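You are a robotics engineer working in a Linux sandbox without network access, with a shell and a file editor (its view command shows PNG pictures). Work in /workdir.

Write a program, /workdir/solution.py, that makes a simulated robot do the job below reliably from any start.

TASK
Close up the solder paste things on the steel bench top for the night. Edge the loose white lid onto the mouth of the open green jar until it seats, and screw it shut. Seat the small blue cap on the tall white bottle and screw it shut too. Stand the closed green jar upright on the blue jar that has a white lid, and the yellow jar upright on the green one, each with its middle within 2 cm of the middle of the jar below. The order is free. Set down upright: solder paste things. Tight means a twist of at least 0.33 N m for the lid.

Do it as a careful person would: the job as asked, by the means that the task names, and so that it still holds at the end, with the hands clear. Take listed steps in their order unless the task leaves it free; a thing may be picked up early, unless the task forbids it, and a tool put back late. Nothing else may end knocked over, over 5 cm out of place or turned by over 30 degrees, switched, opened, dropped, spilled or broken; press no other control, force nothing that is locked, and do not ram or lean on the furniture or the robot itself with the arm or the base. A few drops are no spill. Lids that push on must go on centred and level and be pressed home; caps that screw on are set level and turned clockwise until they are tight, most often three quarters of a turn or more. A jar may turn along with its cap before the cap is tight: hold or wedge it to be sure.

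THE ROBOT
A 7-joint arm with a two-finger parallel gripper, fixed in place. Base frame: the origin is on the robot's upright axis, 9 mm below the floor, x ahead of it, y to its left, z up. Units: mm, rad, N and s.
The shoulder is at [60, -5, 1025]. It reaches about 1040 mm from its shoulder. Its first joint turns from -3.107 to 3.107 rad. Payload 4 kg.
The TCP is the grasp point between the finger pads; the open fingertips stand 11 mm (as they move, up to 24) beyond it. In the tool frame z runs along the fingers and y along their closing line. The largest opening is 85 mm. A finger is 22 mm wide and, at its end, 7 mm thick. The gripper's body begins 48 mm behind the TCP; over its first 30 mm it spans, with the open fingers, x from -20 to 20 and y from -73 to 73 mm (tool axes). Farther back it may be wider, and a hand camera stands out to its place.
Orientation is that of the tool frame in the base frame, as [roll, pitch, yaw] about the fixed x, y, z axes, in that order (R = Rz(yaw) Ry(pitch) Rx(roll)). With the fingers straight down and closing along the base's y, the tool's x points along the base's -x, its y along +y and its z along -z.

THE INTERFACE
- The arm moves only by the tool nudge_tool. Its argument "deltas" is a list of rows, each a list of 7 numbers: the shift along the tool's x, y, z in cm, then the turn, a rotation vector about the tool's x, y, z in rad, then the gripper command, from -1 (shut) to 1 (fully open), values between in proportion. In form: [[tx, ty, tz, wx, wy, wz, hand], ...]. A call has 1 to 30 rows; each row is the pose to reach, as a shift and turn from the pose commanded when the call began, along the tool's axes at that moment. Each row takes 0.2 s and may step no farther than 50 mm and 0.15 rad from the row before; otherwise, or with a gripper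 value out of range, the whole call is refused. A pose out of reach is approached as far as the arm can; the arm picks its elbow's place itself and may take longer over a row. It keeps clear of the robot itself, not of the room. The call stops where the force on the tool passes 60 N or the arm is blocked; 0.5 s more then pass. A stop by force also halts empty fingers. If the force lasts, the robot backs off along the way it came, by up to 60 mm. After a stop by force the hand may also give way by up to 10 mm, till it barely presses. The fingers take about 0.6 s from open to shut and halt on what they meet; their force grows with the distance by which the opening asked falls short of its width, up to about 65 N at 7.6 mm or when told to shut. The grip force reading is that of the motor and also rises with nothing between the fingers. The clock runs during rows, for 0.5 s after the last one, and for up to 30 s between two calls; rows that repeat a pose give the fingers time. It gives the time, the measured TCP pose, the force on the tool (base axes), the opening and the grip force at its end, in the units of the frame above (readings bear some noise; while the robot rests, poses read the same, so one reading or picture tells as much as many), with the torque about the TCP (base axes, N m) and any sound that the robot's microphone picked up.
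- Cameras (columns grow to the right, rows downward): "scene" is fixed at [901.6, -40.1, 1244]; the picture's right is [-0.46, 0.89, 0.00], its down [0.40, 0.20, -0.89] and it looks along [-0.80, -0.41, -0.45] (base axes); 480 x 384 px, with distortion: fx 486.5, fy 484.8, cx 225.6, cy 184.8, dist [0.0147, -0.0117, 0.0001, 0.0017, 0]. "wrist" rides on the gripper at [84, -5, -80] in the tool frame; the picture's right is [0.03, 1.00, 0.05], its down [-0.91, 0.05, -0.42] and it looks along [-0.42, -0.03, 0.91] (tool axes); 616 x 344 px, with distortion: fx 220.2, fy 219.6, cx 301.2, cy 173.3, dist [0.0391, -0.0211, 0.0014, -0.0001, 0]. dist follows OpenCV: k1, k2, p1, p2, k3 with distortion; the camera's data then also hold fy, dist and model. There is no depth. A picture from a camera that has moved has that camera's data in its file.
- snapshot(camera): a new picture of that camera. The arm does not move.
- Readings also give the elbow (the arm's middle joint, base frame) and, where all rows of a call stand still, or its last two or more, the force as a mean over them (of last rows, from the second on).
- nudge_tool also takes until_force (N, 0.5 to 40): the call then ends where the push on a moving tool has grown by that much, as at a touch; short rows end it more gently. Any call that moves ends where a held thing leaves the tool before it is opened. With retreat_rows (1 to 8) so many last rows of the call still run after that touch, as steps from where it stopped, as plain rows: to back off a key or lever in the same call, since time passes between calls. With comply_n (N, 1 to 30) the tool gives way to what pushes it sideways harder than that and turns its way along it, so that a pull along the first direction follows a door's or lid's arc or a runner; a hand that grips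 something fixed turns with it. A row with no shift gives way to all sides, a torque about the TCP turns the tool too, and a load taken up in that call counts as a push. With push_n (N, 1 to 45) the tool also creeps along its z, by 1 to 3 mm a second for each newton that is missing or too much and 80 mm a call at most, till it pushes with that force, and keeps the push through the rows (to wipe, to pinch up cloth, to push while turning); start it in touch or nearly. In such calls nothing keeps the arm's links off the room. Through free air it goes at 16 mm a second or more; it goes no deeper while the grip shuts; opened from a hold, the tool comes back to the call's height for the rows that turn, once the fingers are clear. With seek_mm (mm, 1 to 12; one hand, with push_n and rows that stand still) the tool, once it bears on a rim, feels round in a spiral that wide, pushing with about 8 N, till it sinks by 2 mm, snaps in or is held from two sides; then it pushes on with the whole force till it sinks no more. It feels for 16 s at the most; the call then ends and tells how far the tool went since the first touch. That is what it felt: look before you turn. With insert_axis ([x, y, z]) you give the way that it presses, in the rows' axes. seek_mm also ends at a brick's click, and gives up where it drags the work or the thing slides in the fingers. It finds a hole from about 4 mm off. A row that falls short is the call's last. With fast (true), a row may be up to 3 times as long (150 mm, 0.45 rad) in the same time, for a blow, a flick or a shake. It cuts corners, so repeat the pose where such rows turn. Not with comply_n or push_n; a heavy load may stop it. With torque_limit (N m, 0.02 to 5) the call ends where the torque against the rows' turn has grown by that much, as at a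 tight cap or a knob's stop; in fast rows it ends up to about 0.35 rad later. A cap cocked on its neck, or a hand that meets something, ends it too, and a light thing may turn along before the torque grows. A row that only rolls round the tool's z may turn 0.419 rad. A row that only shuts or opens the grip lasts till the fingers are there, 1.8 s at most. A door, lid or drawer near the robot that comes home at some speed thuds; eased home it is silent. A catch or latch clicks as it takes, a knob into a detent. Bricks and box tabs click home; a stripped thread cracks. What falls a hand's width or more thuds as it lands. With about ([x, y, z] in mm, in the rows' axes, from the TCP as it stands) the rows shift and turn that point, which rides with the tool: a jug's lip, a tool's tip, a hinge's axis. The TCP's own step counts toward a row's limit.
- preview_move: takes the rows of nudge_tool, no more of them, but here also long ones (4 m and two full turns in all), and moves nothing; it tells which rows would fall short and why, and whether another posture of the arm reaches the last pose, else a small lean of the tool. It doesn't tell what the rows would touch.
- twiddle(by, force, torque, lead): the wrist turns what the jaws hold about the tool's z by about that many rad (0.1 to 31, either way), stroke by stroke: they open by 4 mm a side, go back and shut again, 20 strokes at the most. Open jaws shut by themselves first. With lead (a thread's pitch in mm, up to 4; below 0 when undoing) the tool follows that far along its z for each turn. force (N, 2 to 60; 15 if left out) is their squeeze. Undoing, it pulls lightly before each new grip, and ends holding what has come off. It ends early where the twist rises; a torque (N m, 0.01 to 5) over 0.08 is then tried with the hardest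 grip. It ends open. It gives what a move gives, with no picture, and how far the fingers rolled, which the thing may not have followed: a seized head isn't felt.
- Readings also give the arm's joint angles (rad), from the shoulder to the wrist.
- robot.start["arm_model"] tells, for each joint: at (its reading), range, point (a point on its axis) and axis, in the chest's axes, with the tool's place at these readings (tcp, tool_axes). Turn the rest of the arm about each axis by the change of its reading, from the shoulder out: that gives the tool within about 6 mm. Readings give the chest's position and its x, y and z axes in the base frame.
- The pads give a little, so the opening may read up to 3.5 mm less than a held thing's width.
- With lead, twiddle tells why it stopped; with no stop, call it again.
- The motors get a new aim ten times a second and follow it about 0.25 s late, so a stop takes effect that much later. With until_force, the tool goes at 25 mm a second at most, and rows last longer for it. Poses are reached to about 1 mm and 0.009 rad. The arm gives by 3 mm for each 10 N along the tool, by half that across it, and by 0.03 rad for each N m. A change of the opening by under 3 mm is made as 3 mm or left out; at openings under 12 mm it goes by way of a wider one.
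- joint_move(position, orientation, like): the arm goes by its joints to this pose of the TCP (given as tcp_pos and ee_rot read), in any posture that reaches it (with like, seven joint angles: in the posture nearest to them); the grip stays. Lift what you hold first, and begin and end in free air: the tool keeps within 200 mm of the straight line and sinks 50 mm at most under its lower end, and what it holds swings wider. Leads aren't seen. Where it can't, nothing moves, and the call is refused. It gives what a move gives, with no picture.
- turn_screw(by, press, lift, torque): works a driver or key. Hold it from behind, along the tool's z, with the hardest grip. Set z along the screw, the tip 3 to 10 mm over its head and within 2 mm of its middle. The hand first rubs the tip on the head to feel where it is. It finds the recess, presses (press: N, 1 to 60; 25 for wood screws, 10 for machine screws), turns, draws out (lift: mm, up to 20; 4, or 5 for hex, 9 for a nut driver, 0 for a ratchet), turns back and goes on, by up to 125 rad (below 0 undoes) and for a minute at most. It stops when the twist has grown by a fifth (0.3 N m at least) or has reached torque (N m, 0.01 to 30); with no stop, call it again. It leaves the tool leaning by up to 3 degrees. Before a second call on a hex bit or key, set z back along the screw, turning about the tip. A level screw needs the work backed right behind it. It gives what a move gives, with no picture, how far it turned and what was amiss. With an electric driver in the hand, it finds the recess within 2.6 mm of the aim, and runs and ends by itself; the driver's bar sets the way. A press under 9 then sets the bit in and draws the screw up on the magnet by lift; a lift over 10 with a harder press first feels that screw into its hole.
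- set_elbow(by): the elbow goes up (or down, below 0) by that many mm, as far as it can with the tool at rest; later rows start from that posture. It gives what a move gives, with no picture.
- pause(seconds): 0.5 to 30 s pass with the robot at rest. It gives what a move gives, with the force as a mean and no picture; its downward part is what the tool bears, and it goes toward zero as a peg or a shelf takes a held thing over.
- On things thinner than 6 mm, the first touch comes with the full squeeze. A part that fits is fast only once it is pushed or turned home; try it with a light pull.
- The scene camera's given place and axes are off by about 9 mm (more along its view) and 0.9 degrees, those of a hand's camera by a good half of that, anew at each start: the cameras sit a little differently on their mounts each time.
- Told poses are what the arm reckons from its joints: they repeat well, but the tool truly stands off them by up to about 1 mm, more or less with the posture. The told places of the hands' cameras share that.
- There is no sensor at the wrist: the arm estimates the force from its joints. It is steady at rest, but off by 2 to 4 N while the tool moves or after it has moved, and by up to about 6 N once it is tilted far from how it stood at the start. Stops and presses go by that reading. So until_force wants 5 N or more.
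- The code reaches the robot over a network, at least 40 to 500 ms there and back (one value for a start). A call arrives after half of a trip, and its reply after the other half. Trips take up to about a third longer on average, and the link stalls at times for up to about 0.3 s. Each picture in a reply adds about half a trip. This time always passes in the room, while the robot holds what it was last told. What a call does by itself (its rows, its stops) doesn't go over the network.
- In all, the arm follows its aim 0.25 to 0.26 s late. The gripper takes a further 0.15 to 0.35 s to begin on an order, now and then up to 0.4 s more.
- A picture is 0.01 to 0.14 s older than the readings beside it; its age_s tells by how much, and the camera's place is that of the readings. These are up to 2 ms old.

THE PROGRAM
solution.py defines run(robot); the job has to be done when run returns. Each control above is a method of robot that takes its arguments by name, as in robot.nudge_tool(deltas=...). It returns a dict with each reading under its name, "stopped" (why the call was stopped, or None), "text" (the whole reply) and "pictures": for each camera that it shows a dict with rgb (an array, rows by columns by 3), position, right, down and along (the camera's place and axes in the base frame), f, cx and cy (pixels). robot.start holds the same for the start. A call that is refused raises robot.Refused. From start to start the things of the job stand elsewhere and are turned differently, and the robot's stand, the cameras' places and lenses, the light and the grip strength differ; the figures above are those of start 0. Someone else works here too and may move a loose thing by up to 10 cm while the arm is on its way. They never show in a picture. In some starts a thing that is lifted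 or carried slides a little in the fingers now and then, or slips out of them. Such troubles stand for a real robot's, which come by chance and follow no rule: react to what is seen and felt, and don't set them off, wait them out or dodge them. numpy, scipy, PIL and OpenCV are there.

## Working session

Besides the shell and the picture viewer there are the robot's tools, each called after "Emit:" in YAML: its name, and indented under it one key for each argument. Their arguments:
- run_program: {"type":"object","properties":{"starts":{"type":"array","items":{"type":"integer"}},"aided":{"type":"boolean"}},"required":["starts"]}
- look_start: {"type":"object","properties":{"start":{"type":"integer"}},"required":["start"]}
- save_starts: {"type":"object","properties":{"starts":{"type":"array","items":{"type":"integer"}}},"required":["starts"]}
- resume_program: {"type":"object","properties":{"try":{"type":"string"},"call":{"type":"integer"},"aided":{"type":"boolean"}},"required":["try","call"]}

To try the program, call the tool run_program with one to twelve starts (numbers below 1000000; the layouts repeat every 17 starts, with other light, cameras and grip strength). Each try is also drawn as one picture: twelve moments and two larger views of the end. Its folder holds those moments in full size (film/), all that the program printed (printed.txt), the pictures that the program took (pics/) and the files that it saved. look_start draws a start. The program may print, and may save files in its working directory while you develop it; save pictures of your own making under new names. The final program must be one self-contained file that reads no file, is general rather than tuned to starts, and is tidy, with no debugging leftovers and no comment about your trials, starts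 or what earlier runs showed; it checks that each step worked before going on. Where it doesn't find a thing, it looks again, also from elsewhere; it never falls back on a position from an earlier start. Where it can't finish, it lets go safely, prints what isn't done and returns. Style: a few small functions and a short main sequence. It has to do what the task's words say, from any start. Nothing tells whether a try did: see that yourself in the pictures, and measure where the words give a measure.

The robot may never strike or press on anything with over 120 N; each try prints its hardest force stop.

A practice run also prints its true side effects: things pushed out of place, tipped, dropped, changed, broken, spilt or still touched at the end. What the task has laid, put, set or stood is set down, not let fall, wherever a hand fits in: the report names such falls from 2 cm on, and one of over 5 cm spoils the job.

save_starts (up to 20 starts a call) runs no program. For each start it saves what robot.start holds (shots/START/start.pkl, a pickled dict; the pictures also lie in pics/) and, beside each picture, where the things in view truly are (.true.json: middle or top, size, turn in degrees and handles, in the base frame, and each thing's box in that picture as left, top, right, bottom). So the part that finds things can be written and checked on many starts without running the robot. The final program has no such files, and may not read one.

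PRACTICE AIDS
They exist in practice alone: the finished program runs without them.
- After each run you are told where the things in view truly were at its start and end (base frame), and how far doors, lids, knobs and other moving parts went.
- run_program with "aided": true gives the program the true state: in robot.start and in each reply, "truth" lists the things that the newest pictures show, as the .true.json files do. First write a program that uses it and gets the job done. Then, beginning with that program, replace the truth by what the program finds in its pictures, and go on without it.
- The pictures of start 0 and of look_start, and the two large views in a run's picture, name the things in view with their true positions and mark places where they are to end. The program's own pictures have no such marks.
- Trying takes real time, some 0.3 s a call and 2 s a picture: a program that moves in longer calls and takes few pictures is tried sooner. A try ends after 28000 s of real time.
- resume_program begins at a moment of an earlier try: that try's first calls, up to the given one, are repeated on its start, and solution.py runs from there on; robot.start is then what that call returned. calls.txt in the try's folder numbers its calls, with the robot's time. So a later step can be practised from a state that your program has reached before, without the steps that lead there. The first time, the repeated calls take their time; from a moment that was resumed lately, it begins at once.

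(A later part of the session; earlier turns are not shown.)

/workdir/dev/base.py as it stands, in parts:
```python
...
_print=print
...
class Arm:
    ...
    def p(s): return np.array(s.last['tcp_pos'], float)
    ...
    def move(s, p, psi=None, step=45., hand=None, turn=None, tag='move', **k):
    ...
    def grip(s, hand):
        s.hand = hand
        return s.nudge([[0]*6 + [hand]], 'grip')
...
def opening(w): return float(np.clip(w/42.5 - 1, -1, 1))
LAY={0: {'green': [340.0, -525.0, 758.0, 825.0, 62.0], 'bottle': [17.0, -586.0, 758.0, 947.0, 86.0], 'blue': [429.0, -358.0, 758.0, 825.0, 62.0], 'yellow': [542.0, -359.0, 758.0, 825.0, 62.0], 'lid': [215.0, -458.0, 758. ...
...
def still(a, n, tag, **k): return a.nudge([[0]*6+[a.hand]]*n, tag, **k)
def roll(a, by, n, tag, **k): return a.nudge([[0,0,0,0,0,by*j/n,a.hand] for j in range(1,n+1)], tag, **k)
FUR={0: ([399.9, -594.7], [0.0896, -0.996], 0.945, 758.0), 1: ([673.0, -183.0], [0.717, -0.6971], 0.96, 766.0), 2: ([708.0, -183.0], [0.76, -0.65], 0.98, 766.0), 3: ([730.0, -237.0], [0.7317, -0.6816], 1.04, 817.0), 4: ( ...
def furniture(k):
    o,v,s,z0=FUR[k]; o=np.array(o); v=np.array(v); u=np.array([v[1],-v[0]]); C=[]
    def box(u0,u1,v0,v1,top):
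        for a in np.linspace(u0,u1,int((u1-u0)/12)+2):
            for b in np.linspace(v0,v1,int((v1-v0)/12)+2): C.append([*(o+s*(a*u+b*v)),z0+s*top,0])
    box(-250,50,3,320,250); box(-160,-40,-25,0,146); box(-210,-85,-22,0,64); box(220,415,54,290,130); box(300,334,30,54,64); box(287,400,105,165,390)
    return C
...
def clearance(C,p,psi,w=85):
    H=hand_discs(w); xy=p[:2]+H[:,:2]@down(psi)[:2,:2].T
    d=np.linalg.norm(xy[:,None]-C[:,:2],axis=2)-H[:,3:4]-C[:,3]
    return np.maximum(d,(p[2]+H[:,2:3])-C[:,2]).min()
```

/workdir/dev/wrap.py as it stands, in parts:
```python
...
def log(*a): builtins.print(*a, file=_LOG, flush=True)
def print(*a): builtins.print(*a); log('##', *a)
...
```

```bash
cd /workdir; for d in runs/019_*; do echo $d $(grep 'RES tighten' $d/log.txt | sed 's/ *RES tighten//' | tr '\n' ' '); done; grep -E 'tighten|RES stroke' runs/019_start48/log.txt | tail -32 | cut -c1-170
```

```text
runs/019_start12 [38] 0.44 [55] 0.63 [38] 0.35 [55] 0.49
runs/019_start17 [38] 0.45 [55] 0.38 [38] 0.3 [55] 0.25 [55] 0.21 [55] 0.46
runs/019_start22 [38] 0.26 [55] 0.26 [55] 0.64 [38] 0.31 [55] 0.31 [55] 0.48
runs/019_start28 [38] 0.27 [55] 0.47 [38] 0.46 [55] 0.37
runs/019_start30 [38] 0.5 [55] 0.69 [38] 0.22 [55] 0.36 [55] 0.41
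runs/019_start37 [38] 0.59 [38] 0.32 [55] 0.49
runs/019_start38 [38] 0.29 [55] 0.2 [55] 0.31 [55] 0.21 [55] 0.22 [38] 0.26 [55] 0.39
runs/019_start41 [38] 0.44 [55] 0.63 [38] 0.46 [55] 0.75
runs/019_start42 [38] 0.51 [55] 0.67 [38] 0.59
runs/019_start43 [38] 0.36 [55] 0.57 [38] 0.27 [55] 0.69
runs/019_start48 [38] 0.44 [55] 0.5 [38] 0.28 [55] 0.28 [55] 0.15 [55] 0.19 [55] 0.25
runs/019_start50 [38] 0.26 [55] 0.39 [38] 0.35 [55] 0.5
t480 close>screw>tighten 1 583.7 -269.6 925.5 | -1.38 -0.004 0.003 F -1.0 -2.3 35.5 Tz 0.34 w 59.1 g 38.3 q7 -1.23 ez 1326 
t480 close>screw>tighten 1 583.5 -269.5 925.1 | -1.52 -0.004 0.002 F -1.9 -0.9 36.5 Tz 0.28 w 59.1 g 38.3 q7 -1.36 ez 1325 
t481 close>screw>tighten 1 583.8 -269.3 924.8 | -1.66 -0.004 0.002 F 0.5 -1.0 34.3 Tz 0.22 w 59.1 g 37.4 q7 -1.48 ez 1324 
t482 close>screw>tighten 1 583.6 -269.5 924.8 | -1.69 -0.004 0.001 F -1.1 -0.2 35.5 Tz 0.2 w 59.1 g 38.3 q7 -1.51 ez 1323 
t483 close>screw>tighten 1 583.6 -269.5 924.8 | -1.72 -0.004 0.002 F -1.5 -1.0 35.1 Tz 0.19 w 59.1 g 37.5 q7 -1.54 ez 1323 
t484 close>screw>tighten 1 583.6 -269.4 924.8 | -1.75 -0.004 0.000 F 0.2 -1.5 34.5 Tz 0.14 w 59.1 g 38.0 q7 -1.56 ez 1323 
t484 close>screw>tighten 1 583.6 -269.3 924.8 | -1.78 -0.006 0.000 F -2.1 0.0 35.2 Tz 0.18 w 59.1 g 37.9 q7 -1.59 ez 1322 
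   RES tighten [55] 0.15
t498 close>screw>tighten>clamp>grip 1 581.7 -268.3 938.4 | -1.25 -0.002 -0.002 F -0.6 -0.7 0.0 Tz 0.09 w 59.1 g 40.3 q7 -1.12 ez 1332 
t501 close>screw>tighten>clamp>press 8 582.8 -268.9 938.2 | -1.25 -0.002 -0.007 F -2.1 0.0 43.2 Tz 0.12 w 59.1 g 39.5 q7 -1.12 ez 1331 
t502 close>screw>tighten 1 582.6 -269.0 937.3 | -1.25 -0.002 -0.009 F -3.0 0.8 46.5 Tz 0.09 w 59.1 g 39.7 q7 -1.12 ez 1330 
t502 close>screw>tighten 1 582.6 -269.3 933.8 | -1.25 -0.000 -0.011 F -1.0 0.0 46.3 Tz 0.13 w 59.1 g 39.4 q7 -1.12 ez 1330 
t503 close>screw>tighten 1 582.5 -269.1 931.1 | -1.38 0.004 -0.009 F -1.5 0.5 43.1 Tz 0.44 w 59.1 g 39.9 q7 -1.24 ez 1329 
t504 close>screw>tighten 1 582.7 -268.9 930.3 | -1.52 0.004 -0.009 F 0.0 -0.7 41.0 Tz 0.4 w 59.1 g 39.4 q7 -1.36 ez 1328 
t505 close>screw>tighten 1 582.1 -268.8 929.8 | -1.66 0.004 -0.009 F -1.1 -0.5 41.3 Tz 0.2 w 59.1 g 39.2 q7 -1.48 ez 1327 
t506 close>screw>tighten 1 582.1 -269.0 929.8 | -1.69 0.004 -0.009 F -0.3 -0.5 40.7 Tz 0.28 w 59.1 g 39.7 q7 -1.51 ez 1326 
t507 close>screw>tighten 1 582.2 -269.0 929.7 | -1.72 0.002 -0.009 F -1.4 0.5 40.6 Tz 0.28 w 59.1 g 39.4 q7 -1.54 ez 1325 
t507 close>screw>tighten 1 582.1 -269.0 929.6 | -1.75 0.004 -0.007 F -1.0 -0.2 41.3 Tz 0.26 w 59.1 g 39.4 q7 -1.56 ez 1326 
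t508 close>screw>tighten 1 582.2 -269.0 929.5 | -1.78 0.002 -0.007 F -2.0 0.8 40.8 Tz 0.29 w 59.1 g 39.4 q7 -1.59 ez 1325 
   RES tighten [55] 0.19
t523 close>screw>tighten>clamp>grip 1 579.4 -267.7 938.3 | -1.25 -0.002 -0.005 F -1.3 -0.6 -0.8 Tz 0.03 w 59.1 g 39.8 q7 -1.11 ez 1334 
t525 close>screw>tighten>clamp>press 8 580.4 -267.8 938.0 | -1.25 0.004 -0.024 F -2.8 1.0 42.9 Tz -0.03 w 59.1 g 40.4 q7 -1.12 ez 1334 
t526 close>screw>tighten 1 580.5 -267.8 933.6 | -1.25 0.007 -0.025 F -1.2 -0.5 41.6 Tz -0.04 w 58.8 g 39.2 q7 -1.12 ez 1334 
t527 close>screw>tighten 1 580.5 -267.8 933.7 | -1.25 0.007 -0.025 F -1.2 -0.3 41.8 Tz -0.03 w 58.8 g 39.1 q7 -1.12 ez 1334 
t528 close>screw>tighten 1 580.3 -267.6 932.6 | -1.38 0.007 -0.024 F -0.8 -1.4 41.6 Tz 0.32 w 58.8 g 39.2 q7 -1.24 ez 1332 
t529 close>screw>tighten 1 580.0 -267.8 931.9 | -1.52 0.009 -0.026 F -0.2 0.2 39.7 Tz 0.39 w 58.8 g 39.1 q7 -1.36 ez 1331 
t530 close>screw>tighten 1 580.1 -267.7 931.2 | -1.66 0.009 -0.021 F 0.5 1.0 40.7 Tz 0.24 w 58.8 g 38.9 q7 -1.48 ez 1329 
t530 close>screw>tighten 1 580.0 -267.8 931.2 | -1.69 0.009 -0.023 F 0.7 0.4 40.7 Tz 0.31 w 58.8 g 38.2 q7 -1.51 ez 1329 
t531 close>screw>tighten 1 579.8 -267.9 931.1 | -1.72 0.011 -0.022 F 0.8 0.5 39.5 Tz 0.25 w 58.8 g 38.9 q7 -1.53 ez 1329 
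t532 close>screw>tighten 1 579.8 -267.9 931.0 | -1.75 0.011 -0.023 F 0.1 -0.4 39.7 Tz 0.28 w 58.8 g 38.6 q7 -1.56 ez 1328 
t533 close>screw>tighten 1 579.6 -267.9 930.9 | -1.78 0.013 -0.021 F 0.7 -0.9 39.0 Tz 0.34 w 58.8 g 38.2 q7 -1.59 ez 1328 
   RES tighten [55] 0.25
```

```bash
cd /workdir; cat > dev/tstat.py <<'E'
import re,sys,glob,numpy as np
for d in sorted(glob.glob('runs/%s_*'%sys.argv[1])):
    rows=[];out=[]
    for l in open(d+'/log.txt'):
        m=re.match(r't\d+ (\S+) \d+ (\S+) (\S+) (\S+) \| .* F (\S+) (\S+) (\S+) Tz (\S+) w (\S+) g (\S+)',l)
        if m and 'tighten' in m[1]: rows.append([float(x) for x in m.groups()[1:]])
        if 'RES tighten' in l:
            r=np.array(rows); rows=[]
            print(d[9:], 'lid' if r[-1,7]>48 else 'cap', l.split()[2], 'tw', l.split()[3], 'g %.0f'%r[-1,8], 'Fmax %.0f Fend %.0f sink %.1f'%(r[:,5].max(), r[-5:,5].mean(), r[0,2]-r[-1,2]), 'T', ' '.join('%.2f'%t for t in r[:,6]))
E
python3 dev/tstat.py 019
```

```text
start12 cap [38] tw 0.44 g 76 Fmax 40 Fend 38 sink 0.8 T 0.05 -0.15 -0.06 -0.13 0.02 0.54 0.49 0.50 0.48 0.53 0.52
start12 cap [55] tw 0.63 g 76 Fmax 56 Fend 55 sink 0.1 T 0.12 0.11 0.09 0.10 0.59 0.61 0.73 0.70 0.71 0.82 0.69
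start12 lid [38] tw 0.35 g 76 Fmax 40 Fend 38 sink 0.5 T -0.03 0.02 0.02 0.05 0.26 0.37 0.40 0.35 0.28 0.35 0.30
start12 lid [55] tw 0.49 g 75 Fmax 56 Fend 55 sink 0.6 T 0.06 -0.04 -0.13 -0.18 0.44 0.38 0.53 0.56 0.49 0.44 0.51
start17 cap [38] tw 0.45 g 50 Fmax 39 Fend 39 sink 0.6 T -0.15 0.00 -0.02 -0.10 0.02 0.44 0.33 0.38 0.42 0.18 0.11
start17 cap [55] tw 0.38 g 50 Fmax 55 Fend 54 sink 2.5 T -0.13 -0.25 -0.28 -0.28 0.30 0.40 0.14 0.28 0.37 0.32 0.36
start17 lid [38] tw 0.3 g 50 Fmax 40 Fend 38 sink 0.1 T -0.26 -0.26 -0.21 -0.21 -0.04 0.18 0.06 0.08 0.02 0.10 0.08
start17 lid [55] tw 0.25 g 50 Fmax 55 Fend 55 sink 0.5 T -0.06 -0.12 -0.11 -0.10 0.15 0.19 0.06 0.15 0.19 0.19 0.25
start17 lid [55] tw 0.21 g 50 Fmax 55 Fend 54 sink 0.9 T -0.05 0.12 0.15 0.18 0.24 -0.04 0.12 0.29 0.31 0.03 0.11
start17 lid [55] tw 0.46 g 50 Fmax 54 Fend 54 sink 1.1 T -0.22 -0.17 -0.20 -0.22 0.26 0.19 -0.01 0.32 0.28 0.28 0.32
start22 cap [38] tw 0.26 g 66 Fmax 39 Fend 38 sink 0.2 T -0.09 -0.11 -0.09 -0.06 0.13 0.34 0.17 0.18 0.20 0.20 0.27
start22 cap [55] tw 0.26 g 66 Fmax 56 Fend 55 sink 1.7 T -0.01 -0.14 -0.07 -0.03 0.44 0.20 0.36 0.34 0.27 0.32 0.25
start22 cap [55] tw 0.64 g 65 Fmax 56 Fend 54 sink 1.5 T -0.21 -0.23 -0.21 -0.23 0.39 0.48 0.38 0.55 0.53 0.51 0.45
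start22 lid [38] tw 0.31 g 66 Fmax 39 Fend 38 sink 0.2 T -0.12 -0.20 -0.35 -0.34 -0.07 0.30 0.16 0.19 0.18 0.15 0.24
start22 lid [55] tw 0.31 g 66 Fmax 59 Fend 55 sink 0.5 T -0.08 -0.13 -0.17 -0.09 0.27 0.21 0.31 0.26 0.21 0.28 0.27
start22 lid [55] tw 0.48 g 66 Fmax 55 Fend 54 sink 0.6 T -0.06 -0.13 -0.20 -0.21 0.19 0.30 0.41 0.41 0.34 0.38 0.32
start28 cap [38] tw 0.27 g 67 Fmax 40 Fend 39 sink 0.5 T -0.01 0.09 0.06 -0.01 0.04 0.31 0.22 0.30 0.08 0.32 0.29
start28 cap [55] tw 0.47 g 67 Fmax 56 Fend 55 sink 0.2 T -0.04 -0.19 -0.22 -0.26 0.48 0.30 0.55 0.43 0.36 0.36 0.42
start28 lid [38] tw 0.46 g 68 Fmax 39 Fend 38 sink 0.3 T -0.16 -0.21 -0.20 -0.19 -0.15 0.21 0.25 0.33 0.27 0.13 0.17
start28 lid [55] tw 0.37 g 68 Fmax 57 Fend 56 sink 0.1 T -0.19 -0.15 -0.12 -0.16 0.24 0.33 0.30 0.36 0.33 0.17 0.31
start30 cap [38] tw 0.5 g 46 Fmax 40 Fend 38 sink 0.6 T 0.09 0.17 0.16 0.16 0.24 0.62 0.64 0.76 0.40 0.43 0.54
start30 cap [55] tw 0.69 g 45 Fmax 57 Fend 55 sink 2.1 T 0.03 -0.02 -0.08 -0.08 0.59 0.76 0.82 0.79 0.70 0.75 0.59
start30 lid [38] tw 0.22 g 46 Fmax 40 Fend 38 sink 0.4 T 0.20 0.13 0.21 0.29 0.18 0.28 0.19 0.49 0.44 0.43 0.61
start30 lid [55] tw 0.36 g 46 Fmax 57 Fend 54 sink 2.0 T 0.09 0.11 0.15 0.15 0.58 0.64 0.35 0.69 0.60 0.49 0.43
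start30 lid [55] tw 0.41 g 46 Fmax 55 Fend 54 sink 2.0 T 0.19 0.12 0.13 0.18 0.30 0.42 0.61 0.50 0.46 0.65 0.56
start37 cap [38] tw 0.59 g 31 Fmax 39 Fend 38 sink 1.1 T -0.05 -0.12 -0.14 -0.17 0.02 0.57 0.52 0.49 0.51 0.59 0.55
start37 lid [38] tw 0.32 g 31 Fmax 40 Fend 38 sink 0.8 T 0.10 0.11 0.11 0.09 0.15 0.43 0.35 0.41 0.50 0.49 0.53
start37 lid [55] tw 0.49 g 31 Fmax 50 Fend 38 sink 12.6 T -0.09 -0.14 -0.09 -0.04 0.34 0.26 0.38 0.37 0.38 0.36 0.42
start38 cap [38] tw 0.29 g 89 Fmax 39 Fend 38 sink 0.6 T 0.08 0.04 0.05 0.05 -0.06 0.16 0.16 0.16 0.48 0.50 0.53
start38 cap [55] tw 0.2 g 88 Fmax 42 Fend 23 sink 0.3 T 0.00 0.06 0.04 0.06 0.11 0.13 0.25 0.24 0.22 0.27 0.40
start38 cap [55] tw 0.31 g 90 Fmax 42 Fend 23 sink -0.1 T 0.01 -0.01 0.02 0.01 0.18 0.20 0.39 0.37 0.40 0.39 0.38
start38 cap [55] tw 0.21 g 88 Fmax 44 Fend 24 sink -0.1 T 0.02 0.10 0.06 0.05 0.16 0.19 0.21 0.23 0.24 0.26 0.31
start38 cap [55] tw 0.22 g 89 Fmax 43 Fend 23 sink 0.0 T -0.02 -0.02 0.04 0.05 0.09 0.08 0.20 0.17 0.30 0.33 0.35
start38 lid [38] tw 0.26 g 90 Fmax 39 Fend 38 sink 0.2 T 0.04 0.10 0.10 0.11 0.16 0.27 0.30 0.31 0.38 0.27 0.32
start38 lid [55] tw 0.39 g 89 Fmax 57 Fend 55 sink -0.1 T 0.04 0.08 0.13 0.15 0.33 0.34 0.38 0.44 0.53 0.46 0.46
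start41 cap [38] tw 0.44 g 40 Fmax 38 Fend 38 sink 0.5 T -0.08 -0.24 -0.18 -0.17 0.08 0.37 0.45 0.22 0.03 0.18 0.30
start41 cap [55] tw 0.63 g 40 Fmax 55 Fend 53 sink 2.4 T -0.25 -0.35 -0.17 -0.19 0.77 0.71 0.55 0.30 0.45 0.55 0.63
start41 lid [38] tw 0.46 g 40 Fmax 39 Fend 37 sink 0.4 T -0.14 -0.27 -0.25 -0.25 0.12 0.39 0.32 0.44 0.35 0.33 0.33
start41 lid [55] tw 0.75 g 40 Fmax 55 Fend 54 sink 1.8 T -0.13 0.04 0.01 0.01 0.30 0.47 0.40 0.71 0.65 0.57 0.67
start42 cap [38] tw 0.51 g 68 Fmax 40 Fend 38 sink 0.5 T 0.00 0.01 -0.04 -0.09 0.10 0.45 0.51 0.45 0.52 0.54 0.56
start42 cap [55] tw 0.67 g 68 Fmax 56 Fend 55 sink 0.6 T -0.02 -0.06 -0.13 -0.16 0.76 0.62 0.57 0.65 0.73 0.80 0.55
start42 lid [38] tw 0.59 g 70 Fmax 39 Fend 38 sink 0.2 T 0.05 0.08 0.05 0.08 0.08 0.67 0.51 0.58 0.62 0.63 0.70
start43 cap [38] tw 0.36 g 58 Fmax 40 Fend 38 sink 0.4 T 0.08 -0.04 -0.07 -0.04 0.37 0.53 0.36 0.54 0.48 0.51 0.38
start43 cap [55] tw 0.57 g 58 Fmax 57 Fend 55 sink 0.0 T 0.12 0.07 0.06 0.06 0.52 0.75 0.67 0.74 0.68 0.70 0.74
start43 lid [38] tw 0.27 g 57 Fmax 40 Fend 39 sink 0.2 T 0.09 0.11 0.06 0.04 0.21 0.57 0.47 0.42 0.44 0.41 0.40
start43 lid [55] tw 0.69 g 58 Fmax 56 Fend 54 sink 0.3 T -0.04 -0.07 -0.08 -0.08 0.49 0.66 0.65 0.60 0.62 0.64 0.64
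start48 cap [38] tw 0.44 g 40 Fmax 40 Fend 38 sink 1.0 T 0.09 0.05 0.02 0.03 0.55 0.52 0.42 0.59 0.48 0.50 0.57
start48 cap [55] tw 0.5 g 40 Fmax 52 Fend 44 sink 6.3 T 0.08 0.12 0.15 0.16 0.60 0.54 0.53 0.47 0.51 0.66 0.57
start48 lid [38] tw 0.28 g 40 Fmax 38 Fend 38 sink 1.0 T -0.01 -0.05 -0.06 -0.06 0.06 0.32 0.31 0.29 0.29 0.25 0.28
start48 lid [55] tw 0.28 g 39 Fmax 48 Fend 36 sink 11.5 T 0.05 0.07 0.07 0.19 0.30 0.28 0.26 0.28 0.30 0.28 0.41
start48 lid [55] tw 0.15 g 38 Fmax 46 Fend 35 sink 12.9 T 0.05 0.05 0.12 0.29 0.34 0.28 0.22 0.20 0.19 0.14 0.18
start48 lid [55] tw 0.19 g 39 Fmax 46 Fend 41 sink 8.9 T 0.09 0.12 0.09 0.13 0.44 0.40 0.20 0.28 0.28 0.26 0.29
start48 lid [55] tw 0.25 g 38 Fmax 43 Fend 40 sink 7.4 T 0.03 -0.03 -0.04 -0.03 0.32 0.39 0.24 0.31 0.25 0.28 0.34
start50 cap [38] tw 0.26 g 69 Fmax 39 Fend 38 sink 0.3 T -0.07 -0.07 -0.07 -0.07 -0.07 0.15 0.18 0.20 0.18 0.26 0.21
start50 cap [55] tw 0.39 g 69 Fmax 56 Fend 55 sink 0.6 T -0.17 -0.14 -0.11 -0.16 0.17 0.37 0.17 0.23 0.21 0.28 0.18
start50 lid [38] tw 0.35 g 68 Fmax 39 Fend 37 sink 0.6 T -0.11 -0.10 -0.08 -0.13 -0.11 0.26 0.35 0.25 0.20 0.37 0.31
start50 lid [55] tw 0.5 g 69 Fmax 56 Fend 55 sink 0.0 T -0.08 -0.21 -0.18 -0.18 0.42 0.41 0.54 0.50 0.50 0.49 0.45
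```

```bash
cd /workdir; grep -E 'screw|RES (stroke|tighten)' runs/019_start38/log.txt | sed -n '14,64p' | cut -c1-190 | sed 's/close>screw>//'; cat runs/019_start38/printed.txt
```

```text
t245 turn_back>settle>move 1 143.3 -667.3 931.8 | 2.25 -0.000 -0.007 F -0.6 0.6 0.0 Tz 0.0 w 51.1 g 0.1 q7 2.24 ez 1243 
t246 turn_back>settle>move 1 143.8 -667.1 931.4 | 2.25 0.002 0.002 F -0.7 -0.6 0.2 Tz 0.07 w 51.1 g 0.1 q7 2.24 ez 1246 
t247 stroke>clamp>grip 1 143.5 -666.7 930.5 | 2.25 -0.001 0.002 F -1.0 -1.0 -1.1 Tz 0.12 w 36.7 g 89.7 q7 2.24 ez 1247 
t250 stroke>clamp>press 8 143.5 -667.3 930.3 | 2.25 0.004 -0.001 F -1.5 1.5 22.1 Tz 0.06 w 36.7 g 90.2 q7 2.24 ez 1243 
t253 stroke 8 143.6 -666.6 929.4 | 0.76 0.002 0.003 F -2.6 0.6 20.9 Tz 0.02 w 36.7 g 89.8 q7 0.81 ez 1243 
   RES stroke [1.5] 0.9
t255 turn_back>press 8 143.6 -666.6 929.4 | 0.75 0.002 0.002 F -1.3 -2.4 7.6 Tz 0.05 w 36.7 g 89.9 q7 0.81 ez 1245 
t257 turn_back>grip 1 143.6 -666.6 929.5 | 0.75 0.002 0.002 F -1.0 -0.1 -0.1 Tz 0.04 w 51.1 g 0.0 q7 0.81 ez 1245 
t260 turn_back>move 11 143.0 -664.9 927.6 | 2.25 0.009 -0.002 F -0.7 -0.4 -0.1 Tz -0.03 w 51.1 g 0.1 q7 2.24 ez 1245 
t260 turn_back>settle>move 1 143.9 -666.6 930.8 | 2.25 -0.004 -0.002 F -0.1 0.5 0.0 Tz -0.04 w 51.1 g 0.2 q7 2.24 ez 1247 
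t262 stroke>clamp>grip 1 144.1 -666.5 930.9 | 2.25 -0.006 -0.002 F 0.7 0.3 0.2 Tz -0.05 w 36.7 g 88.4 q7 2.24 ez 1247 
t265 stroke>clamp>press 8 144.1 -666.5 930.9 | 2.25 -0.004 0.000 F 0.1 0.6 21.2 Tz 0.0 w 36.7 g 88.3 q7 2.24 ez 1246 
t268 stroke 8 144.1 -667.1 930.0 | 0.75 -0.004 -0.002 F 0.6 0.6 21.6 Tz 0.08 w 36.7 g 88.2 q7 0.81 ez 1247 
   RES stroke [1.5] 0.9
t270 turn_back>press 8 144.1 -667.1 930.0 | 0.75 -0.006 0.000 F -0.1 -1.4 8.0 Tz 0.12 w 36.7 g 88.4 q7 0.80 ez 1247 
t271 turn_back>grip 1 144.0 -667.0 930.0 | 0.75 -0.006 0.000 F -0.3 0.0 0.3 Tz 0.1 w 50.4 g 0.0 q7 0.80 ez 1247 
t274 turn_back>move 11 144.8 -665.3 929.0 | 2.25 0.006 -0.004 F -0.6 0.1 -0.9 Tz 0.05 w 50.4 g 0.2 q7 2.24 ez 1244 
t275 turn_back>settle>move 1 143.9 -666.9 929.5 | 2.25 -0.000 0.002 F -1.1 -0.1 0.0 Tz 0.07 w 50.4 g 0.1 q7 2.24 ez 1246 
t276 turn_back>settle>move 1 144.0 -666.5 930.8 | 2.24 0.001 0.002 F 0.3 0.1 -0.1 Tz 0.06 w 50.4 g 0.1 q7 2.23 ez 1246 
t277 turn_back>settle>move 1 144.7 -668.2 931.9 | 2.25 0.004 -0.000 F -1.6 0.0 0.2 Tz 0.03 w 50.4 g 0.1 q7 2.24 ez 1242 
t285 tighten>clamp>grip 1 144.4 -667.8 932.0 | 2.25 0.004 -0.000 F -2.5 -0.6 0.0 Tz 0.08 w 36.7 g 88.0 q7 2.24 ez 1243 
t287 tighten>clamp>press 8 143.7 -667.2 931.7 | 2.25 -0.004 0.000 F -1.4 0.6 37.5 Tz 0.04 w 36.7 g 88.4 q7 2.24 ez 1244 
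t288 tighten 1 143.7 -667.3 931.7 | 2.25 -0.003 0.000 F -1.4 0.4 37.5 Tz 0.05 w 36.7 g 88.7 q7 2.24 ez 1244 
t289 tighten 1 143.7 -667.2 931.7 | 2.25 -0.004 0.000 F -1.4 0.4 37.5 Tz 0.05 w 36.7 g 88.0 q7 2.24 ez 1244 
t290 tighten 1 143.6 -667.2 931.6 | 2.12 -0.002 -0.002 F -0.7 1.0 37.4 Tz -0.06 w 36.7 g 87.9 q7 2.11 ez 1244 
t290 tighten 1 143.6 -667.1 931.6 | 1.98 -0.002 -0.002 F -1.2 1.3 37.0 Tz 0.16 w 36.7 g 88.8 q7 1.97 ez 1245 
t291 tighten 1 143.5 -667.1 931.5 | 1.84 -0.002 -0.002 F -1.0 2.1 38.8 Tz 0.16 w 36.7 g 88.1 q7 1.84 ez 1245 
t292 tighten 1 143.5 -667.0 931.5 | 1.81 -0.003 -0.002 F -2.6 0.8 37.7 Tz 0.16 w 36.7 g 89.2 q7 1.81 ez 1245 
t293 tighten 1 143.6 -667.1 931.4 | 1.78 -0.002 -0.001 F -2.1 1.0 37.2 Tz 0.48 w 36.7 g 88.2 q7 1.79 ez 1245 
t294 tighten 1 143.6 -667.1 931.4 | 1.76 -0.002 -0.002 F -1.0 1.2 37.9 Tz 0.5 w 36.7 g 88.0 q7 1.77 ez 1245 
t295 tighten 1 143.8 -667.1 931.4 | 1.73 -0.002 -0.001 F -1.6 1.1 38.5 Tz 0.53 w 36.7 g 88.6 q7 1.74 ez 1245 
   RES tighten [38] 0.29
t297 turn_back>press 8 143.8 -666.8 931.5 | 1.73 -0.004 -0.002 F -1.5 -2.1 8.0 Tz 0.03 w 36.7 g 88.1 q7 1.74 ez 1247 
t299 turn_back>grip 1 143.9 -666.9 931.4 | 1.73 -0.002 0.000 F -0.4 0.0 -0.7 Tz 0.04 w 51.1 g 0.6 q7 1.74 ez 1247 
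t300 turn_back>move 4 142.4 -665.6 927.3 | 2.25 0.009 -0.005 F -0.7 -0.6 -1.1 Tz 0.06 w 51.1 g 0.1 q7 2.23 ez 1243 
t301 turn_back>settle>move 1 143.3 -666.3 932.1 | 2.25 -0.002 -0.005 F -0.6 -0.4 0.6 Tz 0.07 w 51.1 g 0.2 q7 2.24 ez 1246 
t302 turn_back>settle>move 1 144.1 -666.9 930.0 | 2.25 0.005 0.002 F -0.9 -0.3 1.1 Tz 0.07 w 51.1 g 0.0 q7 2.24 ez 1244 
t310 tighten>clamp>grip 1 143.8 -667.0 930.2 | 2.25 0.005 0.002 F -0.8 0.0 0.8 Tz 0.0 w 36.7 g 88.0 q7 2.23 ez 1244 
t312 tighten>clamp>press 8 143.8 -667.0 930.1 | 2.25 0.002 0.003 F -1.5 0.8 41.6 Tz 0.06 w 36.7 g 88.3 q7 2.24 ez 1244 
t313 tighten 1 143.8 -667.2 930.1 | 2.25 0.002 0.003 F -0.7 2.4 2.5 Tz 0.04 w 36.7 g 88.6 q7 2.23 ez 1245 stopped in row 1: the arm was blocked; the commanded pose is stops so fa
t314 tighten 1 143.8 -667.0 930.1 | 2.25 0.000 0.003 F -0.9 3.1 6.0 Tz 0.06 w 36.7 g 87.7 q7 2.23 ez 1246  stops so far: 1
t315 tighten 1 143.1 -668.7 930.0 | 2.12 -0.002 0.005 F -1.3 -0.1 9.4 Tz 0.11 w 36.7 g 88.5 q7 2.11 ez 1245  stops so far: 1
t316 tighten 1 142.9 -668.4 930.0 | 1.98 0.001 0.005 F -2.0 3.5 12.6 Tz 0.13 w 36.7 g 88.2 q7 1.97 ez 1244  stops so far: 1
t317 tighten 1 143.6 -669.4 929.9 | 1.84 -0.006 0.007 F -0.7 0.0 16.2 Tz 0.25 w 36.7 g 87.7 q7 1.84 ez 1245  stops so far: 1
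t318 tighten 1 143.9 -669.8 929.9 | 1.80 -0.009 0.009 F -1.6 0.5 18.6 Tz 0.24 w 36.7 g 88.5 q7 1.81 ez 1245  stops so far: 1
t318 tighten 1 143.8 -669.8 929.8 | 1.78 -0.011 0.008 F -1.4 0.2 23.4 Tz 0.22 w 36.7 g 88.2 q7 1.78 ez 1247  stops so far: 1
t319 tighten 1 143.5 -670.3 929.9 | 1.75 -0.011 0.009 F -1.1 2.3 26.2 Tz 0.27 w 36.7 g 88.2 q7 1.76 ez 1246  stops so far: 1
t320 tighten 1 143.5 -670.7 929.9 | 1.72 -0.014 0.011 F -1.6 4.0 29.4 Tz 0.4 w 36.7 g 88.2 q7 1.73 ez 1247  stops so far: 1
   RES tighten [55] 0.2
t322 turn_back>press 8 143.6 -670.7 929.7 | 1.72 -0.004 0.010 F -1.1 0.0 8.4 Tz 0.05 w 36.7 g 87.6 q7 1.72 ez 1242  stops so far: 1
t324 turn_back>grip 1 143.6 -670.7 929.7 | 1.72 -0.004 0.010 F -1.2 0.1 0.9 Tz 0.09 w 51.1 g 0.2 q7 1.72 ez 1243  stops so far: 1
The cap is screwed on with about 0.31 N m.
Not done: getting the cap tight.
Trouble: the open jar is not in the fingers.
Trouble: the open jar is not standing where it was.
Trouble: the hand met something on its way to the open jar.
Trouble: the open jar is not in the fingers.
The lid is screwed on with about 0.39 N m.
The green jar stands on the blue jar, 1 mm off its middle.
The yellow jar stands on the green jar, 0 mm off its middle.
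```

```bash
cd /workdir; cat dev/base.py; ls dev; python3 -c "
import json;[print(t) for t in json.load(open('shots/17/pics/000_scene.true.json'))]" | cut -c1-330
```

```text
import pickle, time
import numpy as np
from scipy.spatial.transform import Rotation as Rot
np.set_printoptions(suppress=True, precision=2, linewidth=200)

LOG=open('log.txt','w')
_print=print
def print(*a): _print(*a,file=LOG,flush=True)
def down(psi):
    c, s = np.cos(psi), np.sin(psi)
    return np.array([[c, s, 0], [s, -c, 0], [0, 0, -1.]])
def wrap(a): return (a + np.pi) % (2*np.pi) - np.pi

class Arm:
    def __init__(s, robot):
        s.r = robot; s.last = robot.start; s.hand = 1. if robot.start['grasp_force'] < 10 else -1.; s.truth = robot.start.get('truth'); s.pics = []
    def note(s, r, tag=''):
        s.last = r
        if r.get('truth'): s.truth = r['truth']
        print(tag, 't%.1f' % r['time_s'], r['tcp_pos'], r['ee_rot'], 'F', r['force'], 'T', r['torque'], 'w', r['grip_width'], 'g', r['grasp_force'], 'q7', r['joint angles'][6], str(r['stopped'])[:90],
              [l for l in r['text'].split('\n') if not l.startswith(('joints allow','stopped in','mean force')) and l.split(':')[0] not in ('time_s','tcp_pos','ee_rot','force','torque','grip_width','grasp_force','joint angles','elbow','chest position','chest axes')])
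        return r
    @property
    def p(s): return np.array(s.last['tcp_pos'], float)
    @property
    def R(s): return Rot.from_euler('xyz', s.last['ee_rot']).as_matrix()
    @property
    def psi(s): return np.arctan2(s.R[1, 0], s.R[0, 0])
    def q7_at(s, p, turn=0.):
        az = lambda q: np.arctan2(q[1], q[0] - 60)
        return s.last['joint angles'][6] + turn - wrap(az(p) - az(s.p))
    def nudge(s, rows, tag='', **k):
        return s.note(s.r.nudge_tool(deltas=[[float(x) for x in r] for r in rows], **k), tag)
    def move(s, p, psi=None, step=45., hand=None, turn=None, tag='move', **k):
        p = np.array(p, float)
        if hand is not None: s.hand = hand
        if turn is None:
            turn = 0. if psi is None else wrap(psi - s.psi)
            q = s.q7_at(p, turn)
            if abs(q) > np.pi: turn -= 2*np.pi*np.sign(q)
        n = int(max(np.linalg.norm(p - s.p)/step, abs(turn)/.13)) + 1
        psi1 = s.psi + turn
        while n > 0:
            m = min(n, 30); p0, R0 = s.p, s.R
            rows = []
            for i in range(1, m+1):
                rows.append([*(R0.T @ (p - p0) * i/n/10), *Rot.from_matrix(R0.T @ down(psi1 - turn*(1 - i/n))).as_rotvec(), s.hand])
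            r = s.nudge(rows, tag, **k)
            if r['stopped']: break
            turn *= 1 - m/n; n -= m
        return r
    def grip(s, hand):
        s.hand = hand
        return s.nudge([[0]*6 + [hand]], 'grip')
    def snap(s, cam='wrist', tag=''):
        r = s.r.snapshot(camera=cam)
        if r.get('truth'): s.truth = r['truth']
        pic = dict(r['pictures'][cam]); pic.update(tcp=s.p, R=s.R, cam=cam, tag=tag, truth=r.get('truth'), width=s.last['grip_width'])
        s.pics.append(pic)
        return r
    def save(s): pickle.dump(s.pics, open('pics.pkl', 'wb'))
    def show(s):
        for t in s.truth:
            if 'size' in t and np.hypot(t['centre'][0]-s.p[0],t['centre'][1]-s.p[1])<50 and t['centre'][2]>700: print('      ', t['name'], t['centre'], t['yaw'], t['tilt'], t['foot_top_z'])
def opening(w): return float(np.clip(w/42.5 - 1, -1, 1))
LAY={0: {'green': [340.0, -525.0, 758.0, 825.0, 62.0], 'bottle': [17.0, -586.0, 758.0, 947.0, 86.0], 'blue': [429.0, -358.0, 758.0, 825.0, 62.0], 'yellow': [542.0, -359.0, 758.0, 825.0, 62.0], 'lid': [215.0, -458.0, 758.0, 772.0, 52.0], 'cap': [174.0, -348.0, 758.0, 779.0, 37.0]}, 1: {'green': [520.0, -217.0, 766.0, 835.0, 63.0], 'bottle': [202.0, -328.0, 766.0, 959.0, 87.0], 'blue': [526.0, -71.0, 766.0, 835.0, 63.0], 'yellow': [637.0, 4.0, 766.0, 835.0, 63.0], 'lid': [456.0, -300.0, 766.0, 781.0, 53.0], 'cap': [344.0, -215.0, 766.0, 787.0, 38.0]}, 2: {'green': [414.0, -301.0, 766.0, 836.0, 64.0], 'bottle': [428.0, -567.0, 766.0, 962.0, 89.0], 'blue': [585.0, -63.0, 766.0, 836.0, 64.0], 'yellow': [670.0, 38.0, 766.0, 836.0, 64.0], 'lid': [509.0, -273.0, 766.0, 781.0, 54.0], 'cap': [388.0, -216.0, 766.0, 788.0, 39.0]}, 3: {'green': [549.0, -444.0, 817.0, 891.0, 68.0], 'bottle': [234.0, -374.0, 817.0, 1025.0, 94.0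], 'blue': [559.0, -156.0, 817.0, 891.0, 68.0], 'yellow': [646.0, -58.0, 817.0, 891.0, 68.0], 'lid': [470.0, -378.0, 817.0, 832.0, 58.0], 'cap': [355.0, -315.0, 817.0, 840.0, 41.0]}, 4: {'green': [344.0, -590.0, 734.0, 801.0, 61.0], 'bottle': [144.0, -668.0, 734.0, 921.0, 85.0], 'blue': [390.0, -484.0, 734.0, 801.0, 61.0], 'yellow': [505.0, -516.0, 734.0, 801.0, 61.0], 'lid': [184.0, -554.0, 734.0, 748.0, 52.0], 'cap': [150.0, -414.0, 734.0, 754.0, 37.0]}, 5: {'green': [283.0, -563.0, 770.0, 839.0, 63.0], 'bottle': [-16.0, -560.0, 770.0, 964.0, 88.0], 'blue': [315.0, -457.0, 770.0, 839.0, 63.0], 'yellow': [436.0, -436.0, 770.0, 839.0, 63.0], 'lid': [102.0, -571.0, 770.0, 785.0, 54.0], 'cap': [42.0, -426.0, 770.0, 791.0, 38.0]}, 6: {'green': [371.0, -526.0, 866.0, 944.0, 71.0], 'bottle': [26.0, -441.0, 866.0, 1084.0, 99.0], 'blue': [429.0, -331.0, 866.0, 944.0, 71.0], 'yellow': [574.0, -332.0, 866.0, 944.0, 71.0], 'lid': [195.0, -474.0, 866.0, 882.0, 60.0], 'cap': [135.0, -326.0, 866.0, 890.0, 43.0]}, 7: {'green': [532.0, -407.0, 786.0, 857.0, 64.0], 'bottle': [338.0, -497.0, 786.0, 983.0, 89.0], 'blue': [533.0, -213.0, 786.0, 857.0, 64.0], 'yellow': [622.0, -139.0, 786.0, 857.0, 64.0], 'lid': [422.0, -418.0, 786.0, 801.0, 55.0], 'cap': [304.0, -347.0, 786.0, 808.0, 39.0]}, 8: {'green': [274.0, -588.0, 742.0, 809.0, 62.0], 'bottle': [35.0, -526.0, 742.0, 931.0, 86.0], 'blue': [373.0, -522.0, 742.0, 809.0, 62.0], 'yellow': [502.0, -526.0, 742.0, 809.0, 62.0], 'cap': [129.0, -461.0, 742.0, 762.0, 37.0]}, 9: {'green': [357.0, -497.0, 843.0, 919.0, 70.0], 'bottle': [-2.0, -459.0, 843.0, 1057.0, 97.0], 'blue': [426.0, -368.0, 843.0, 919.0, 70.0], 'yellow': [556.0, -374.0, 843.0, 919.0, 70.0], 'lid': [217.0, -513.0, 843.0, 859.0, 59.0], 'cap': [162.0, -375.0, 843.0, 866.0, 42.0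]}, 10: {'green': [604.0, -138.0, 835.0, 909.0, 68.0], 'bottle': [297.0, -502.0, 835.0, 1044.0, 95.0], 'blue': [661.0, -2.0, 835.0, 909.0, 68.0], 'yellow': [748.0, 63.0, 835.0, 909.0, 68.0], 'lid': [561.0, -251.0, 835.0, 850.0, 58.0], 'cap': [432.0, -173.0, 835.0, 857.0, 41.0]}, 11: {'green': [717.0, -277.0, 830.0, 905.0, 69.0], 'bottle': [350.0, -417.0, 830.0, 1040.0, 95.0], 'blue': [653.0, 13.0, 830.0, 905.0, 69.0], 'yellow': [756.0, 128.0, 830.0, 905.0, 69.0], 'lid': [595.0, -235.0, 830.0, 846.0, 58.0], 'cap': [463.0, -179.0, 830.0, 853.0, 42.0]}, 12: {'green': [488.0, -274.0, 830.0, 905.0, 69.0], 'bottle': [318.0, -435.0, 830.0, 1041.0, 96.0], 'blue': [572.0, -145.0, 830.0, 905.0, 69.0], 'yellow': [676.0, -57.0, 830.0, 905.0, 69.0], 'lid': [467.0, -376.0, 830.0, 846.0, 59.0], 'cap': [325.0, -301.0, 830.0, 853.0, 42.0]}, 13: {'green': [293.0, -652.0, 853.0, 930.0, 70.0], 'bottle': [25.0, -599.0, 853.0, 1069.0, 98.0], 'blue': [381.0, -378.0, 853.0, 930.0, 70.0], 'yellow': [522.0, -385.0, 853.0, 930.0, 70.0], 'lid': [157.0, -522.0, 853.0, 869.0, 60.0], 'cap': [118.0, -372.0, 853.0, 877.0, 43.0]}, 14: {'green': [585.0, -272.0, 847.0, 924.0, 70.0], 'bottle': [268.0, -355.0, 847.0, 1063.0, 98.0], 'blue': [565.0, -99.0, 847.0, 924.0, 70.0], 'yellow': [666.0, -1.0, 847.0, 924.0, 70.0], 'lid': [482.0, -329.0, 847.0, 863.0, 60.0], 'cap': [337.0, -256.0, 847.0, 870.0, 43.0]}, 15: {'green': [612.0, -218.0, 816.0, 891.0, 68.0], 'bottle': [410.0, -498.0, 816.0, 1025.0, 94.0], 'blue': [522.0, -99.0, 816.0, 891.0, 68.0], 'yellow': [626.0, 14.0, 816.0, 891.0, 68.0], 'lid': [454.0, -331.0, 816.0, 832.0, 58.0], 'cap': [303.0, -256.0, 816.0, 839.0, 41.0]}, 16: {'green': [558.0, -327.0, 767.0, 835.0, 62.0], 'bottle': [287.0, -500.0, 767.0, 958.0, 87.0], 'blue': [533.0, -173.0, 767.0, 835.0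, 62.0], 'yellow': [632.0, -118.0, 767.0, 835.0, 62.0], 'lid': [421.0, -377.0, 767.0, 781.0, 53.0], 'cap': [316.0, -318.0, 767.0, 788.0, 38.0]}}
def layout(truth):
    c=truth[1]['centre']
    return min(LAY.values(),key=lambda l:np.hypot(l['bottle'][0]-c[0],l['bottle'][1]-c[1]))

def where(a, kind):
    a.snap(); T = a.truth
    if kind in ('green','bottle','blue','yellow'): t = T[('green','bottle','blue','yellow').index(kind)]
    else: t = [t for t in T if t['name']=='lid' and t['foot_top_z'][0] < T[1]['foot_top_z'][0]+5 and (t['size'][2]>18)==(kind=='cap')][0]
    return t['centre'][:2]+t['foot_top_z']+[t['size'][0]]
def still(a, n, tag, **k): return a.nudge([[0]*6+[a.hand]]*n, tag, **k)
def roll(a, by, n, tag, **k): return a.nudge([[0,0,0,0,0,by*j/n,a.hand] for j in range(1,n+1)], tag, **k)
FUR={0: ([399.9, -594.7], [0.0896, -0.996], 0.945, 758.0), 1: ([673.0, -183.0], [0.717, -0.6971], 0.96, 766.0), 2: ([708.0, -183.0], [0.76, -0.65], 0.98, 766.0), 3: ([730.0, -237.0], [0.7317, -0.6816], 1.04, 817.0), 4: ([285.0, -643.0], [-0.0995, -0.995], 0.935, 734.0), 5: ([402.9, -620.0], [0.0698, -0.9976], 0.97, 770.0), 6: ([406.0, -605.0], [0.0896, -0.996], 1.09, 866.0), 7: ([704.0, -284.4], [0.6712, -0.7413], 0.985, 786.0), 8: ([273.0, -683.3], [-0.04, -0.9992], 0.945, 742.0), 9: ([441.0, -571.0], [0.1005, -0.9949], 1.065, 843.0), 10: ([703.0, -225.0], [0.6919, -0.722], 1.045, 835.0), 11: ([758.2, -113.8], [0.7867, -0.6174], 1.05, 830.0), 12: ([689.0, -287.0], [0.65, -0.76], 1.055, 830.0), 13: ([406.0, -577.0], [0.1005, -0.9949], 1.08, 853.0), 14: ([724.5, -213.8], [0.7267, -0.6869], 1.08, 847.0), 15: ([695.0, -173.0], [0.76, -0.65], 1.04, 816.0), 16: ([660.4, -316.8], [0.6034, -0.7974], 0.955, 767.0)}
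def furniture(k):
    o,v,s,z0=FUR[k]; o=np.array(o); v=np.array(v); u=np.array([v[1],-v[0]]); C=[]
    def box(u0,u1,v0,v1,top):
        for a in np.linspace(u0,u1,int((u1-u0)/12)+2):
            for b in np.linspace(v0,v1,int((v1-v0)/12)+2): C.append([*(o+s*(a*u+b*v)),z0+s*top,0])
    box(-250,50,3,320,250); box(-160,-40,-25,0,146); box(-210,-85,-22,0,64); box(220,415,54,290,130); box(300,334,30,54,64); box(287,400,105,165,390)
    return C
def hand_discs(w):
    return np.array([[0,w/2+5,-22,12],[0,-w/2-5,-22,12],[0,w/2+14,15,18],[0,-w/2-14,15,18],[0,0,48,48],[-40,0,95,24],[80,0,60,28],[62,25,150,28],[62,-25,150,28]])
def clearance(C,p,psi,w=85):
    H=hand_discs(w); xy=p[:2]+H[:,:2]@down(psi)[:2,:2].T
    d=np.linalg.norm(xy[:,None]-C[:,:2],axis=2)-H[:,3:4]-C[:,3]
    return np.maximum(d,(p[2]+H[:,2:3])-C[:,2]).min()
base.py
close_12.pkl
close_17.pkl
close_19.pkl
close_20.pkl
close_21.pkl
close_22.pkl
close_23.pkl
close_25.pkl
close_27.pkl
close_28.pkl
close_30.pkl
close_32.pkl
e1.py
e10.py
e2.py
e3.py
e4.py
e5.py
e6.py
e7.py
e8.py
e9.py
fr.py
held.pkl
held17.pkl
knock.py
lying.pkl
mk_lying.py
mont.py
p1.py
p2.py
sol.py
sol_v1.py
sol_v2.py
sol_v3.py
t_cloud.py
t_det.py
t_held.py
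t_held0.py
t_lying.py
t_lying2.py
t_mount.py
t_nadir.py
t_off.py
t_pin.py
t_pin2.py
t_rise.py
t_rise2.py
t_rise3.py
t_v3.py
tstat.py
v1.py
v2.py
v3.py
v4.py
wrap.py
time_s
things
```

View /workdir/start0/pics/000_scene.png

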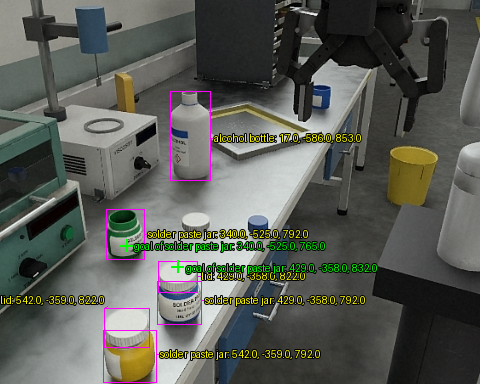

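```bash
cd /workdir; sed -n 1,60p dev/e10.py; cat > dev/e11.py <<'E'

def best_psi(a, C, p, w):
    az = np.arctan2(p[1], p[0]-60)
    ps = az + np.linspace(-2.4, 2.4, 25)
    sc = [min(25, *(clearance(C, np.array(p), q+d, w) for d in (-.2, .2))) - .5*abs(q-az) for q in ps]
    return ps[int(np.argmax(sc))]
def wiggle(a, push, n=5):
    still(a, 8, 'press', push_n=push, comply_n=1)
    T = {1: [], -1: []}; F = []
    for i in range(n):
        for sgn in (1, -1):
            r = roll(a, sgn*.14, 1, 'roll'); T[sgn].append(r['torque'][2]); F.append(r['force'][2])
    still(a, 8, 'press', push_n=8, comply_n=1)
    return '%.3f@%.0f' % ((np.mean(T[1])-np.mean(T[-1]))/2, np.mean(F))
def run(robot):
    a = Arm(robot); T = a.truth
    k = min(LAY, key=lambda k: np.hypot(LAY[k]['bottle'][0]-T[1]['centre'][0], LAY[k]['bottle'][1]-T[1]['centre'][1]))
    g, bo, b, y = [np.array(t['centre'][:2]+t['foot_top_z']+[t['size'][0]]) for t in T[:4]]
    s = FUR[k][2]
    C = np.array(furniture(k)+[[bo[0], bo[1], bo[3], bo[4]/2]])
    H = bo[3]+110; out = []
    def over(t, z, w):
        psi = best_psi(a, C, [t[0], t[1], z], w)
        a.move([*a.p[:2], H]); a.move([t[0], t[1], H], psi); a.move([t[0], t[1], z+35], psi); a.move([t[0], t[1], z+35], psi)
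    over(g, g[3]+9, 75); a.move([g[0], g[1], g[3]+9], until_force=10); a.grip(-1)
    out.append('green ' + wiggle(a, 35))
    over(b, b[3]+g[3]-g[2]+9, 75); a.move([b[0], b[1], b[3]+g[3]-g[2]-10], until_force=8)
    out.append('green on blue ' + wiggle(a, 35))
    a.grip(1)
    over(y, y[3]-25, 85); a.move([y[0], y[1], y[3]-25], until_force=10); a.grip(-1)
    out.append('yellow ' + wiggle(a, 35))
    a.grip(1); a.move([y[0], y[1], y[3]+35]); a.grip(opening(55*s-18)); a.move([y[0], y[1], y[3]+35]); a.move([y[0], y[1], y[3]+10], until_force=8)
    out.append('tips ' + wiggle(a, 35))
    a.move([y[0], y[1], y[3]+60])
    _print(s, *out)
E
cat dev/base.py dev/e11.py > solution.py; python3 - <<'E'
import pickle
for s in (17,48,30,22,38,12):
    d=pickle.load(open(f'/workdir/shots/{s}/start.pkl','rb'))
    import json
    T=json.load(open(f'/workdir/shots/{s}/pics/000_scene.true.json'))['things']
    print(s,[(t['name'],t.get('centre')) for t in T[:4]])
E
```

```text
def run(robot):
    a = Arm(robot)
    def go(rows,dz=0,**k):
        r=robot.nudge_tool(deltas=[[0,0,dz/10,0,0,d,a.hand] for d in rows],**k); a.last=r
        if 'crack' in r['text'] or r['stopped']: print(r['text'])
        return r
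    psi=a.psi; p=a.p
    def regrip():
        go([0]*8,push_n=8,comply_n=1); p=a.p; a.grip(opening(54)); a.move(p,psi); a.move(p,psi)
        print('idle',np.mean([go([0])['torque'][2] for i in range(6)])); a.grip(-1)
    a.note(robot.set_elbow(by=0),'elb') if 0 else 0
    for push,extra in ((20,0),(32,0),(45,0),(45,4),(20,12)):
        regrip()
        go([0]*8,push_n=push,comply_n=1)
        if extra: go([0,0],dz=extra,**({'comply_n':1} if push==45 else {}))
        print(push,extra,a.p,a.last['force'],a.last['torque'])
        T=[go([.05])['torque'][2] for i in range(10)]; print(T,np.mean(T[3:]),a.p,a.last['force'],a.last['torque'],a.last['ee_rot'])
        a.snap(); a.show()
    go([0]*8,push_n=8,comply_n=1); a.grip(1); a.move(a.p+[0,0,50])
    print(a.last['elbow'],a.last['joint angles']); a.note(robot.set_elbow(by=300),'elb'); print(a.last['elbow'],a.last['joint angles'])
    a.note(robot.set_elbow(by=300),'elb'); print(a.last['elbow'],a.last['joint angles'])
    for i in range(4): a.move(a.p+[0,0,20]); print(a.last['elbow'],a.last['joint angles'])
17 [('solder paste jar', [340.0, -525.0, 792.0]), ('alcohol bottle', [17.0, -586.0, 853.0]), ('solder paste jar', [429.0, -358.0, 792.0]), ('solder paste jar', [542.0, -359.0, 792.0])]
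48 [('solder paste jar', [585.0, -272.0, 885.0]), ('alcohol bottle', [268.0, -355.0, 955.0]), ('solder paste jar', [565.0, -99.0, 885.0]), ('solder paste jar', [666.0, -1.0, 885.0])]
30 [('solder paste jar', [293.0, -652.0, 892.0]), ('alcohol bottle', [25.0, -599.0, 961.0]), ('solder paste jar', [381.0, -378.0, 892.0]), ('solder paste jar', [522.0, -385.0, 892.0])]
22 [('solder paste jar', [283.0, -563.0, 805.0]), ('alcohol bottle', [-16.0, -560.0, 867.0]), ('solder paste jar', [315.0, -457.0, 805.0]), ('solder paste jar', [436.0, -436.0, 805.0])]
38 [('solder paste jar', [344.0, -590.0, 767.0]), ('alcohol bottle', [144.0, -668.0, 828.0]), ('solder paste jar', [390.0, -484.0, 767.0]), ('solder paste jar', [504.0, -516.0, 767.0])]
12 [('solder paste jar', [488.0, -274.0, 868.0]), ('alcohol bottle', [318.0, -435.0, 936.0]), ('solder paste jar', [572.0, -145.0, 868.0]), ('solder paste jar', [676.0, -57.0, 868.0])]
```

```bash
cd /workdir; ls -la solution.py dev/e11.py; tail -5 solution.py; ls runs | tail -2
```

```text
-rw-r--r-- 1 agent agent  1829 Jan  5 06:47 dev/e11.py
-rw-r--r-- 1 agent agent 12159 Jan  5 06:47 solution.py
    out.append('yellow ' + wiggle(a, 35))
    a.grip(1); a.move([y[0], y[1], y[3]+35]); a.grip(opening(55*s-18)); a.move([y[0], y[1], y[3]+35]); a.move([y[0], y[1], y[3]+10], until_force=8)
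    out.append('tips ' + wiggle(a, 35))
    a.move([y[0], y[1], y[3]+60])
    _print(s, *out)
019_start48
019_start50
```

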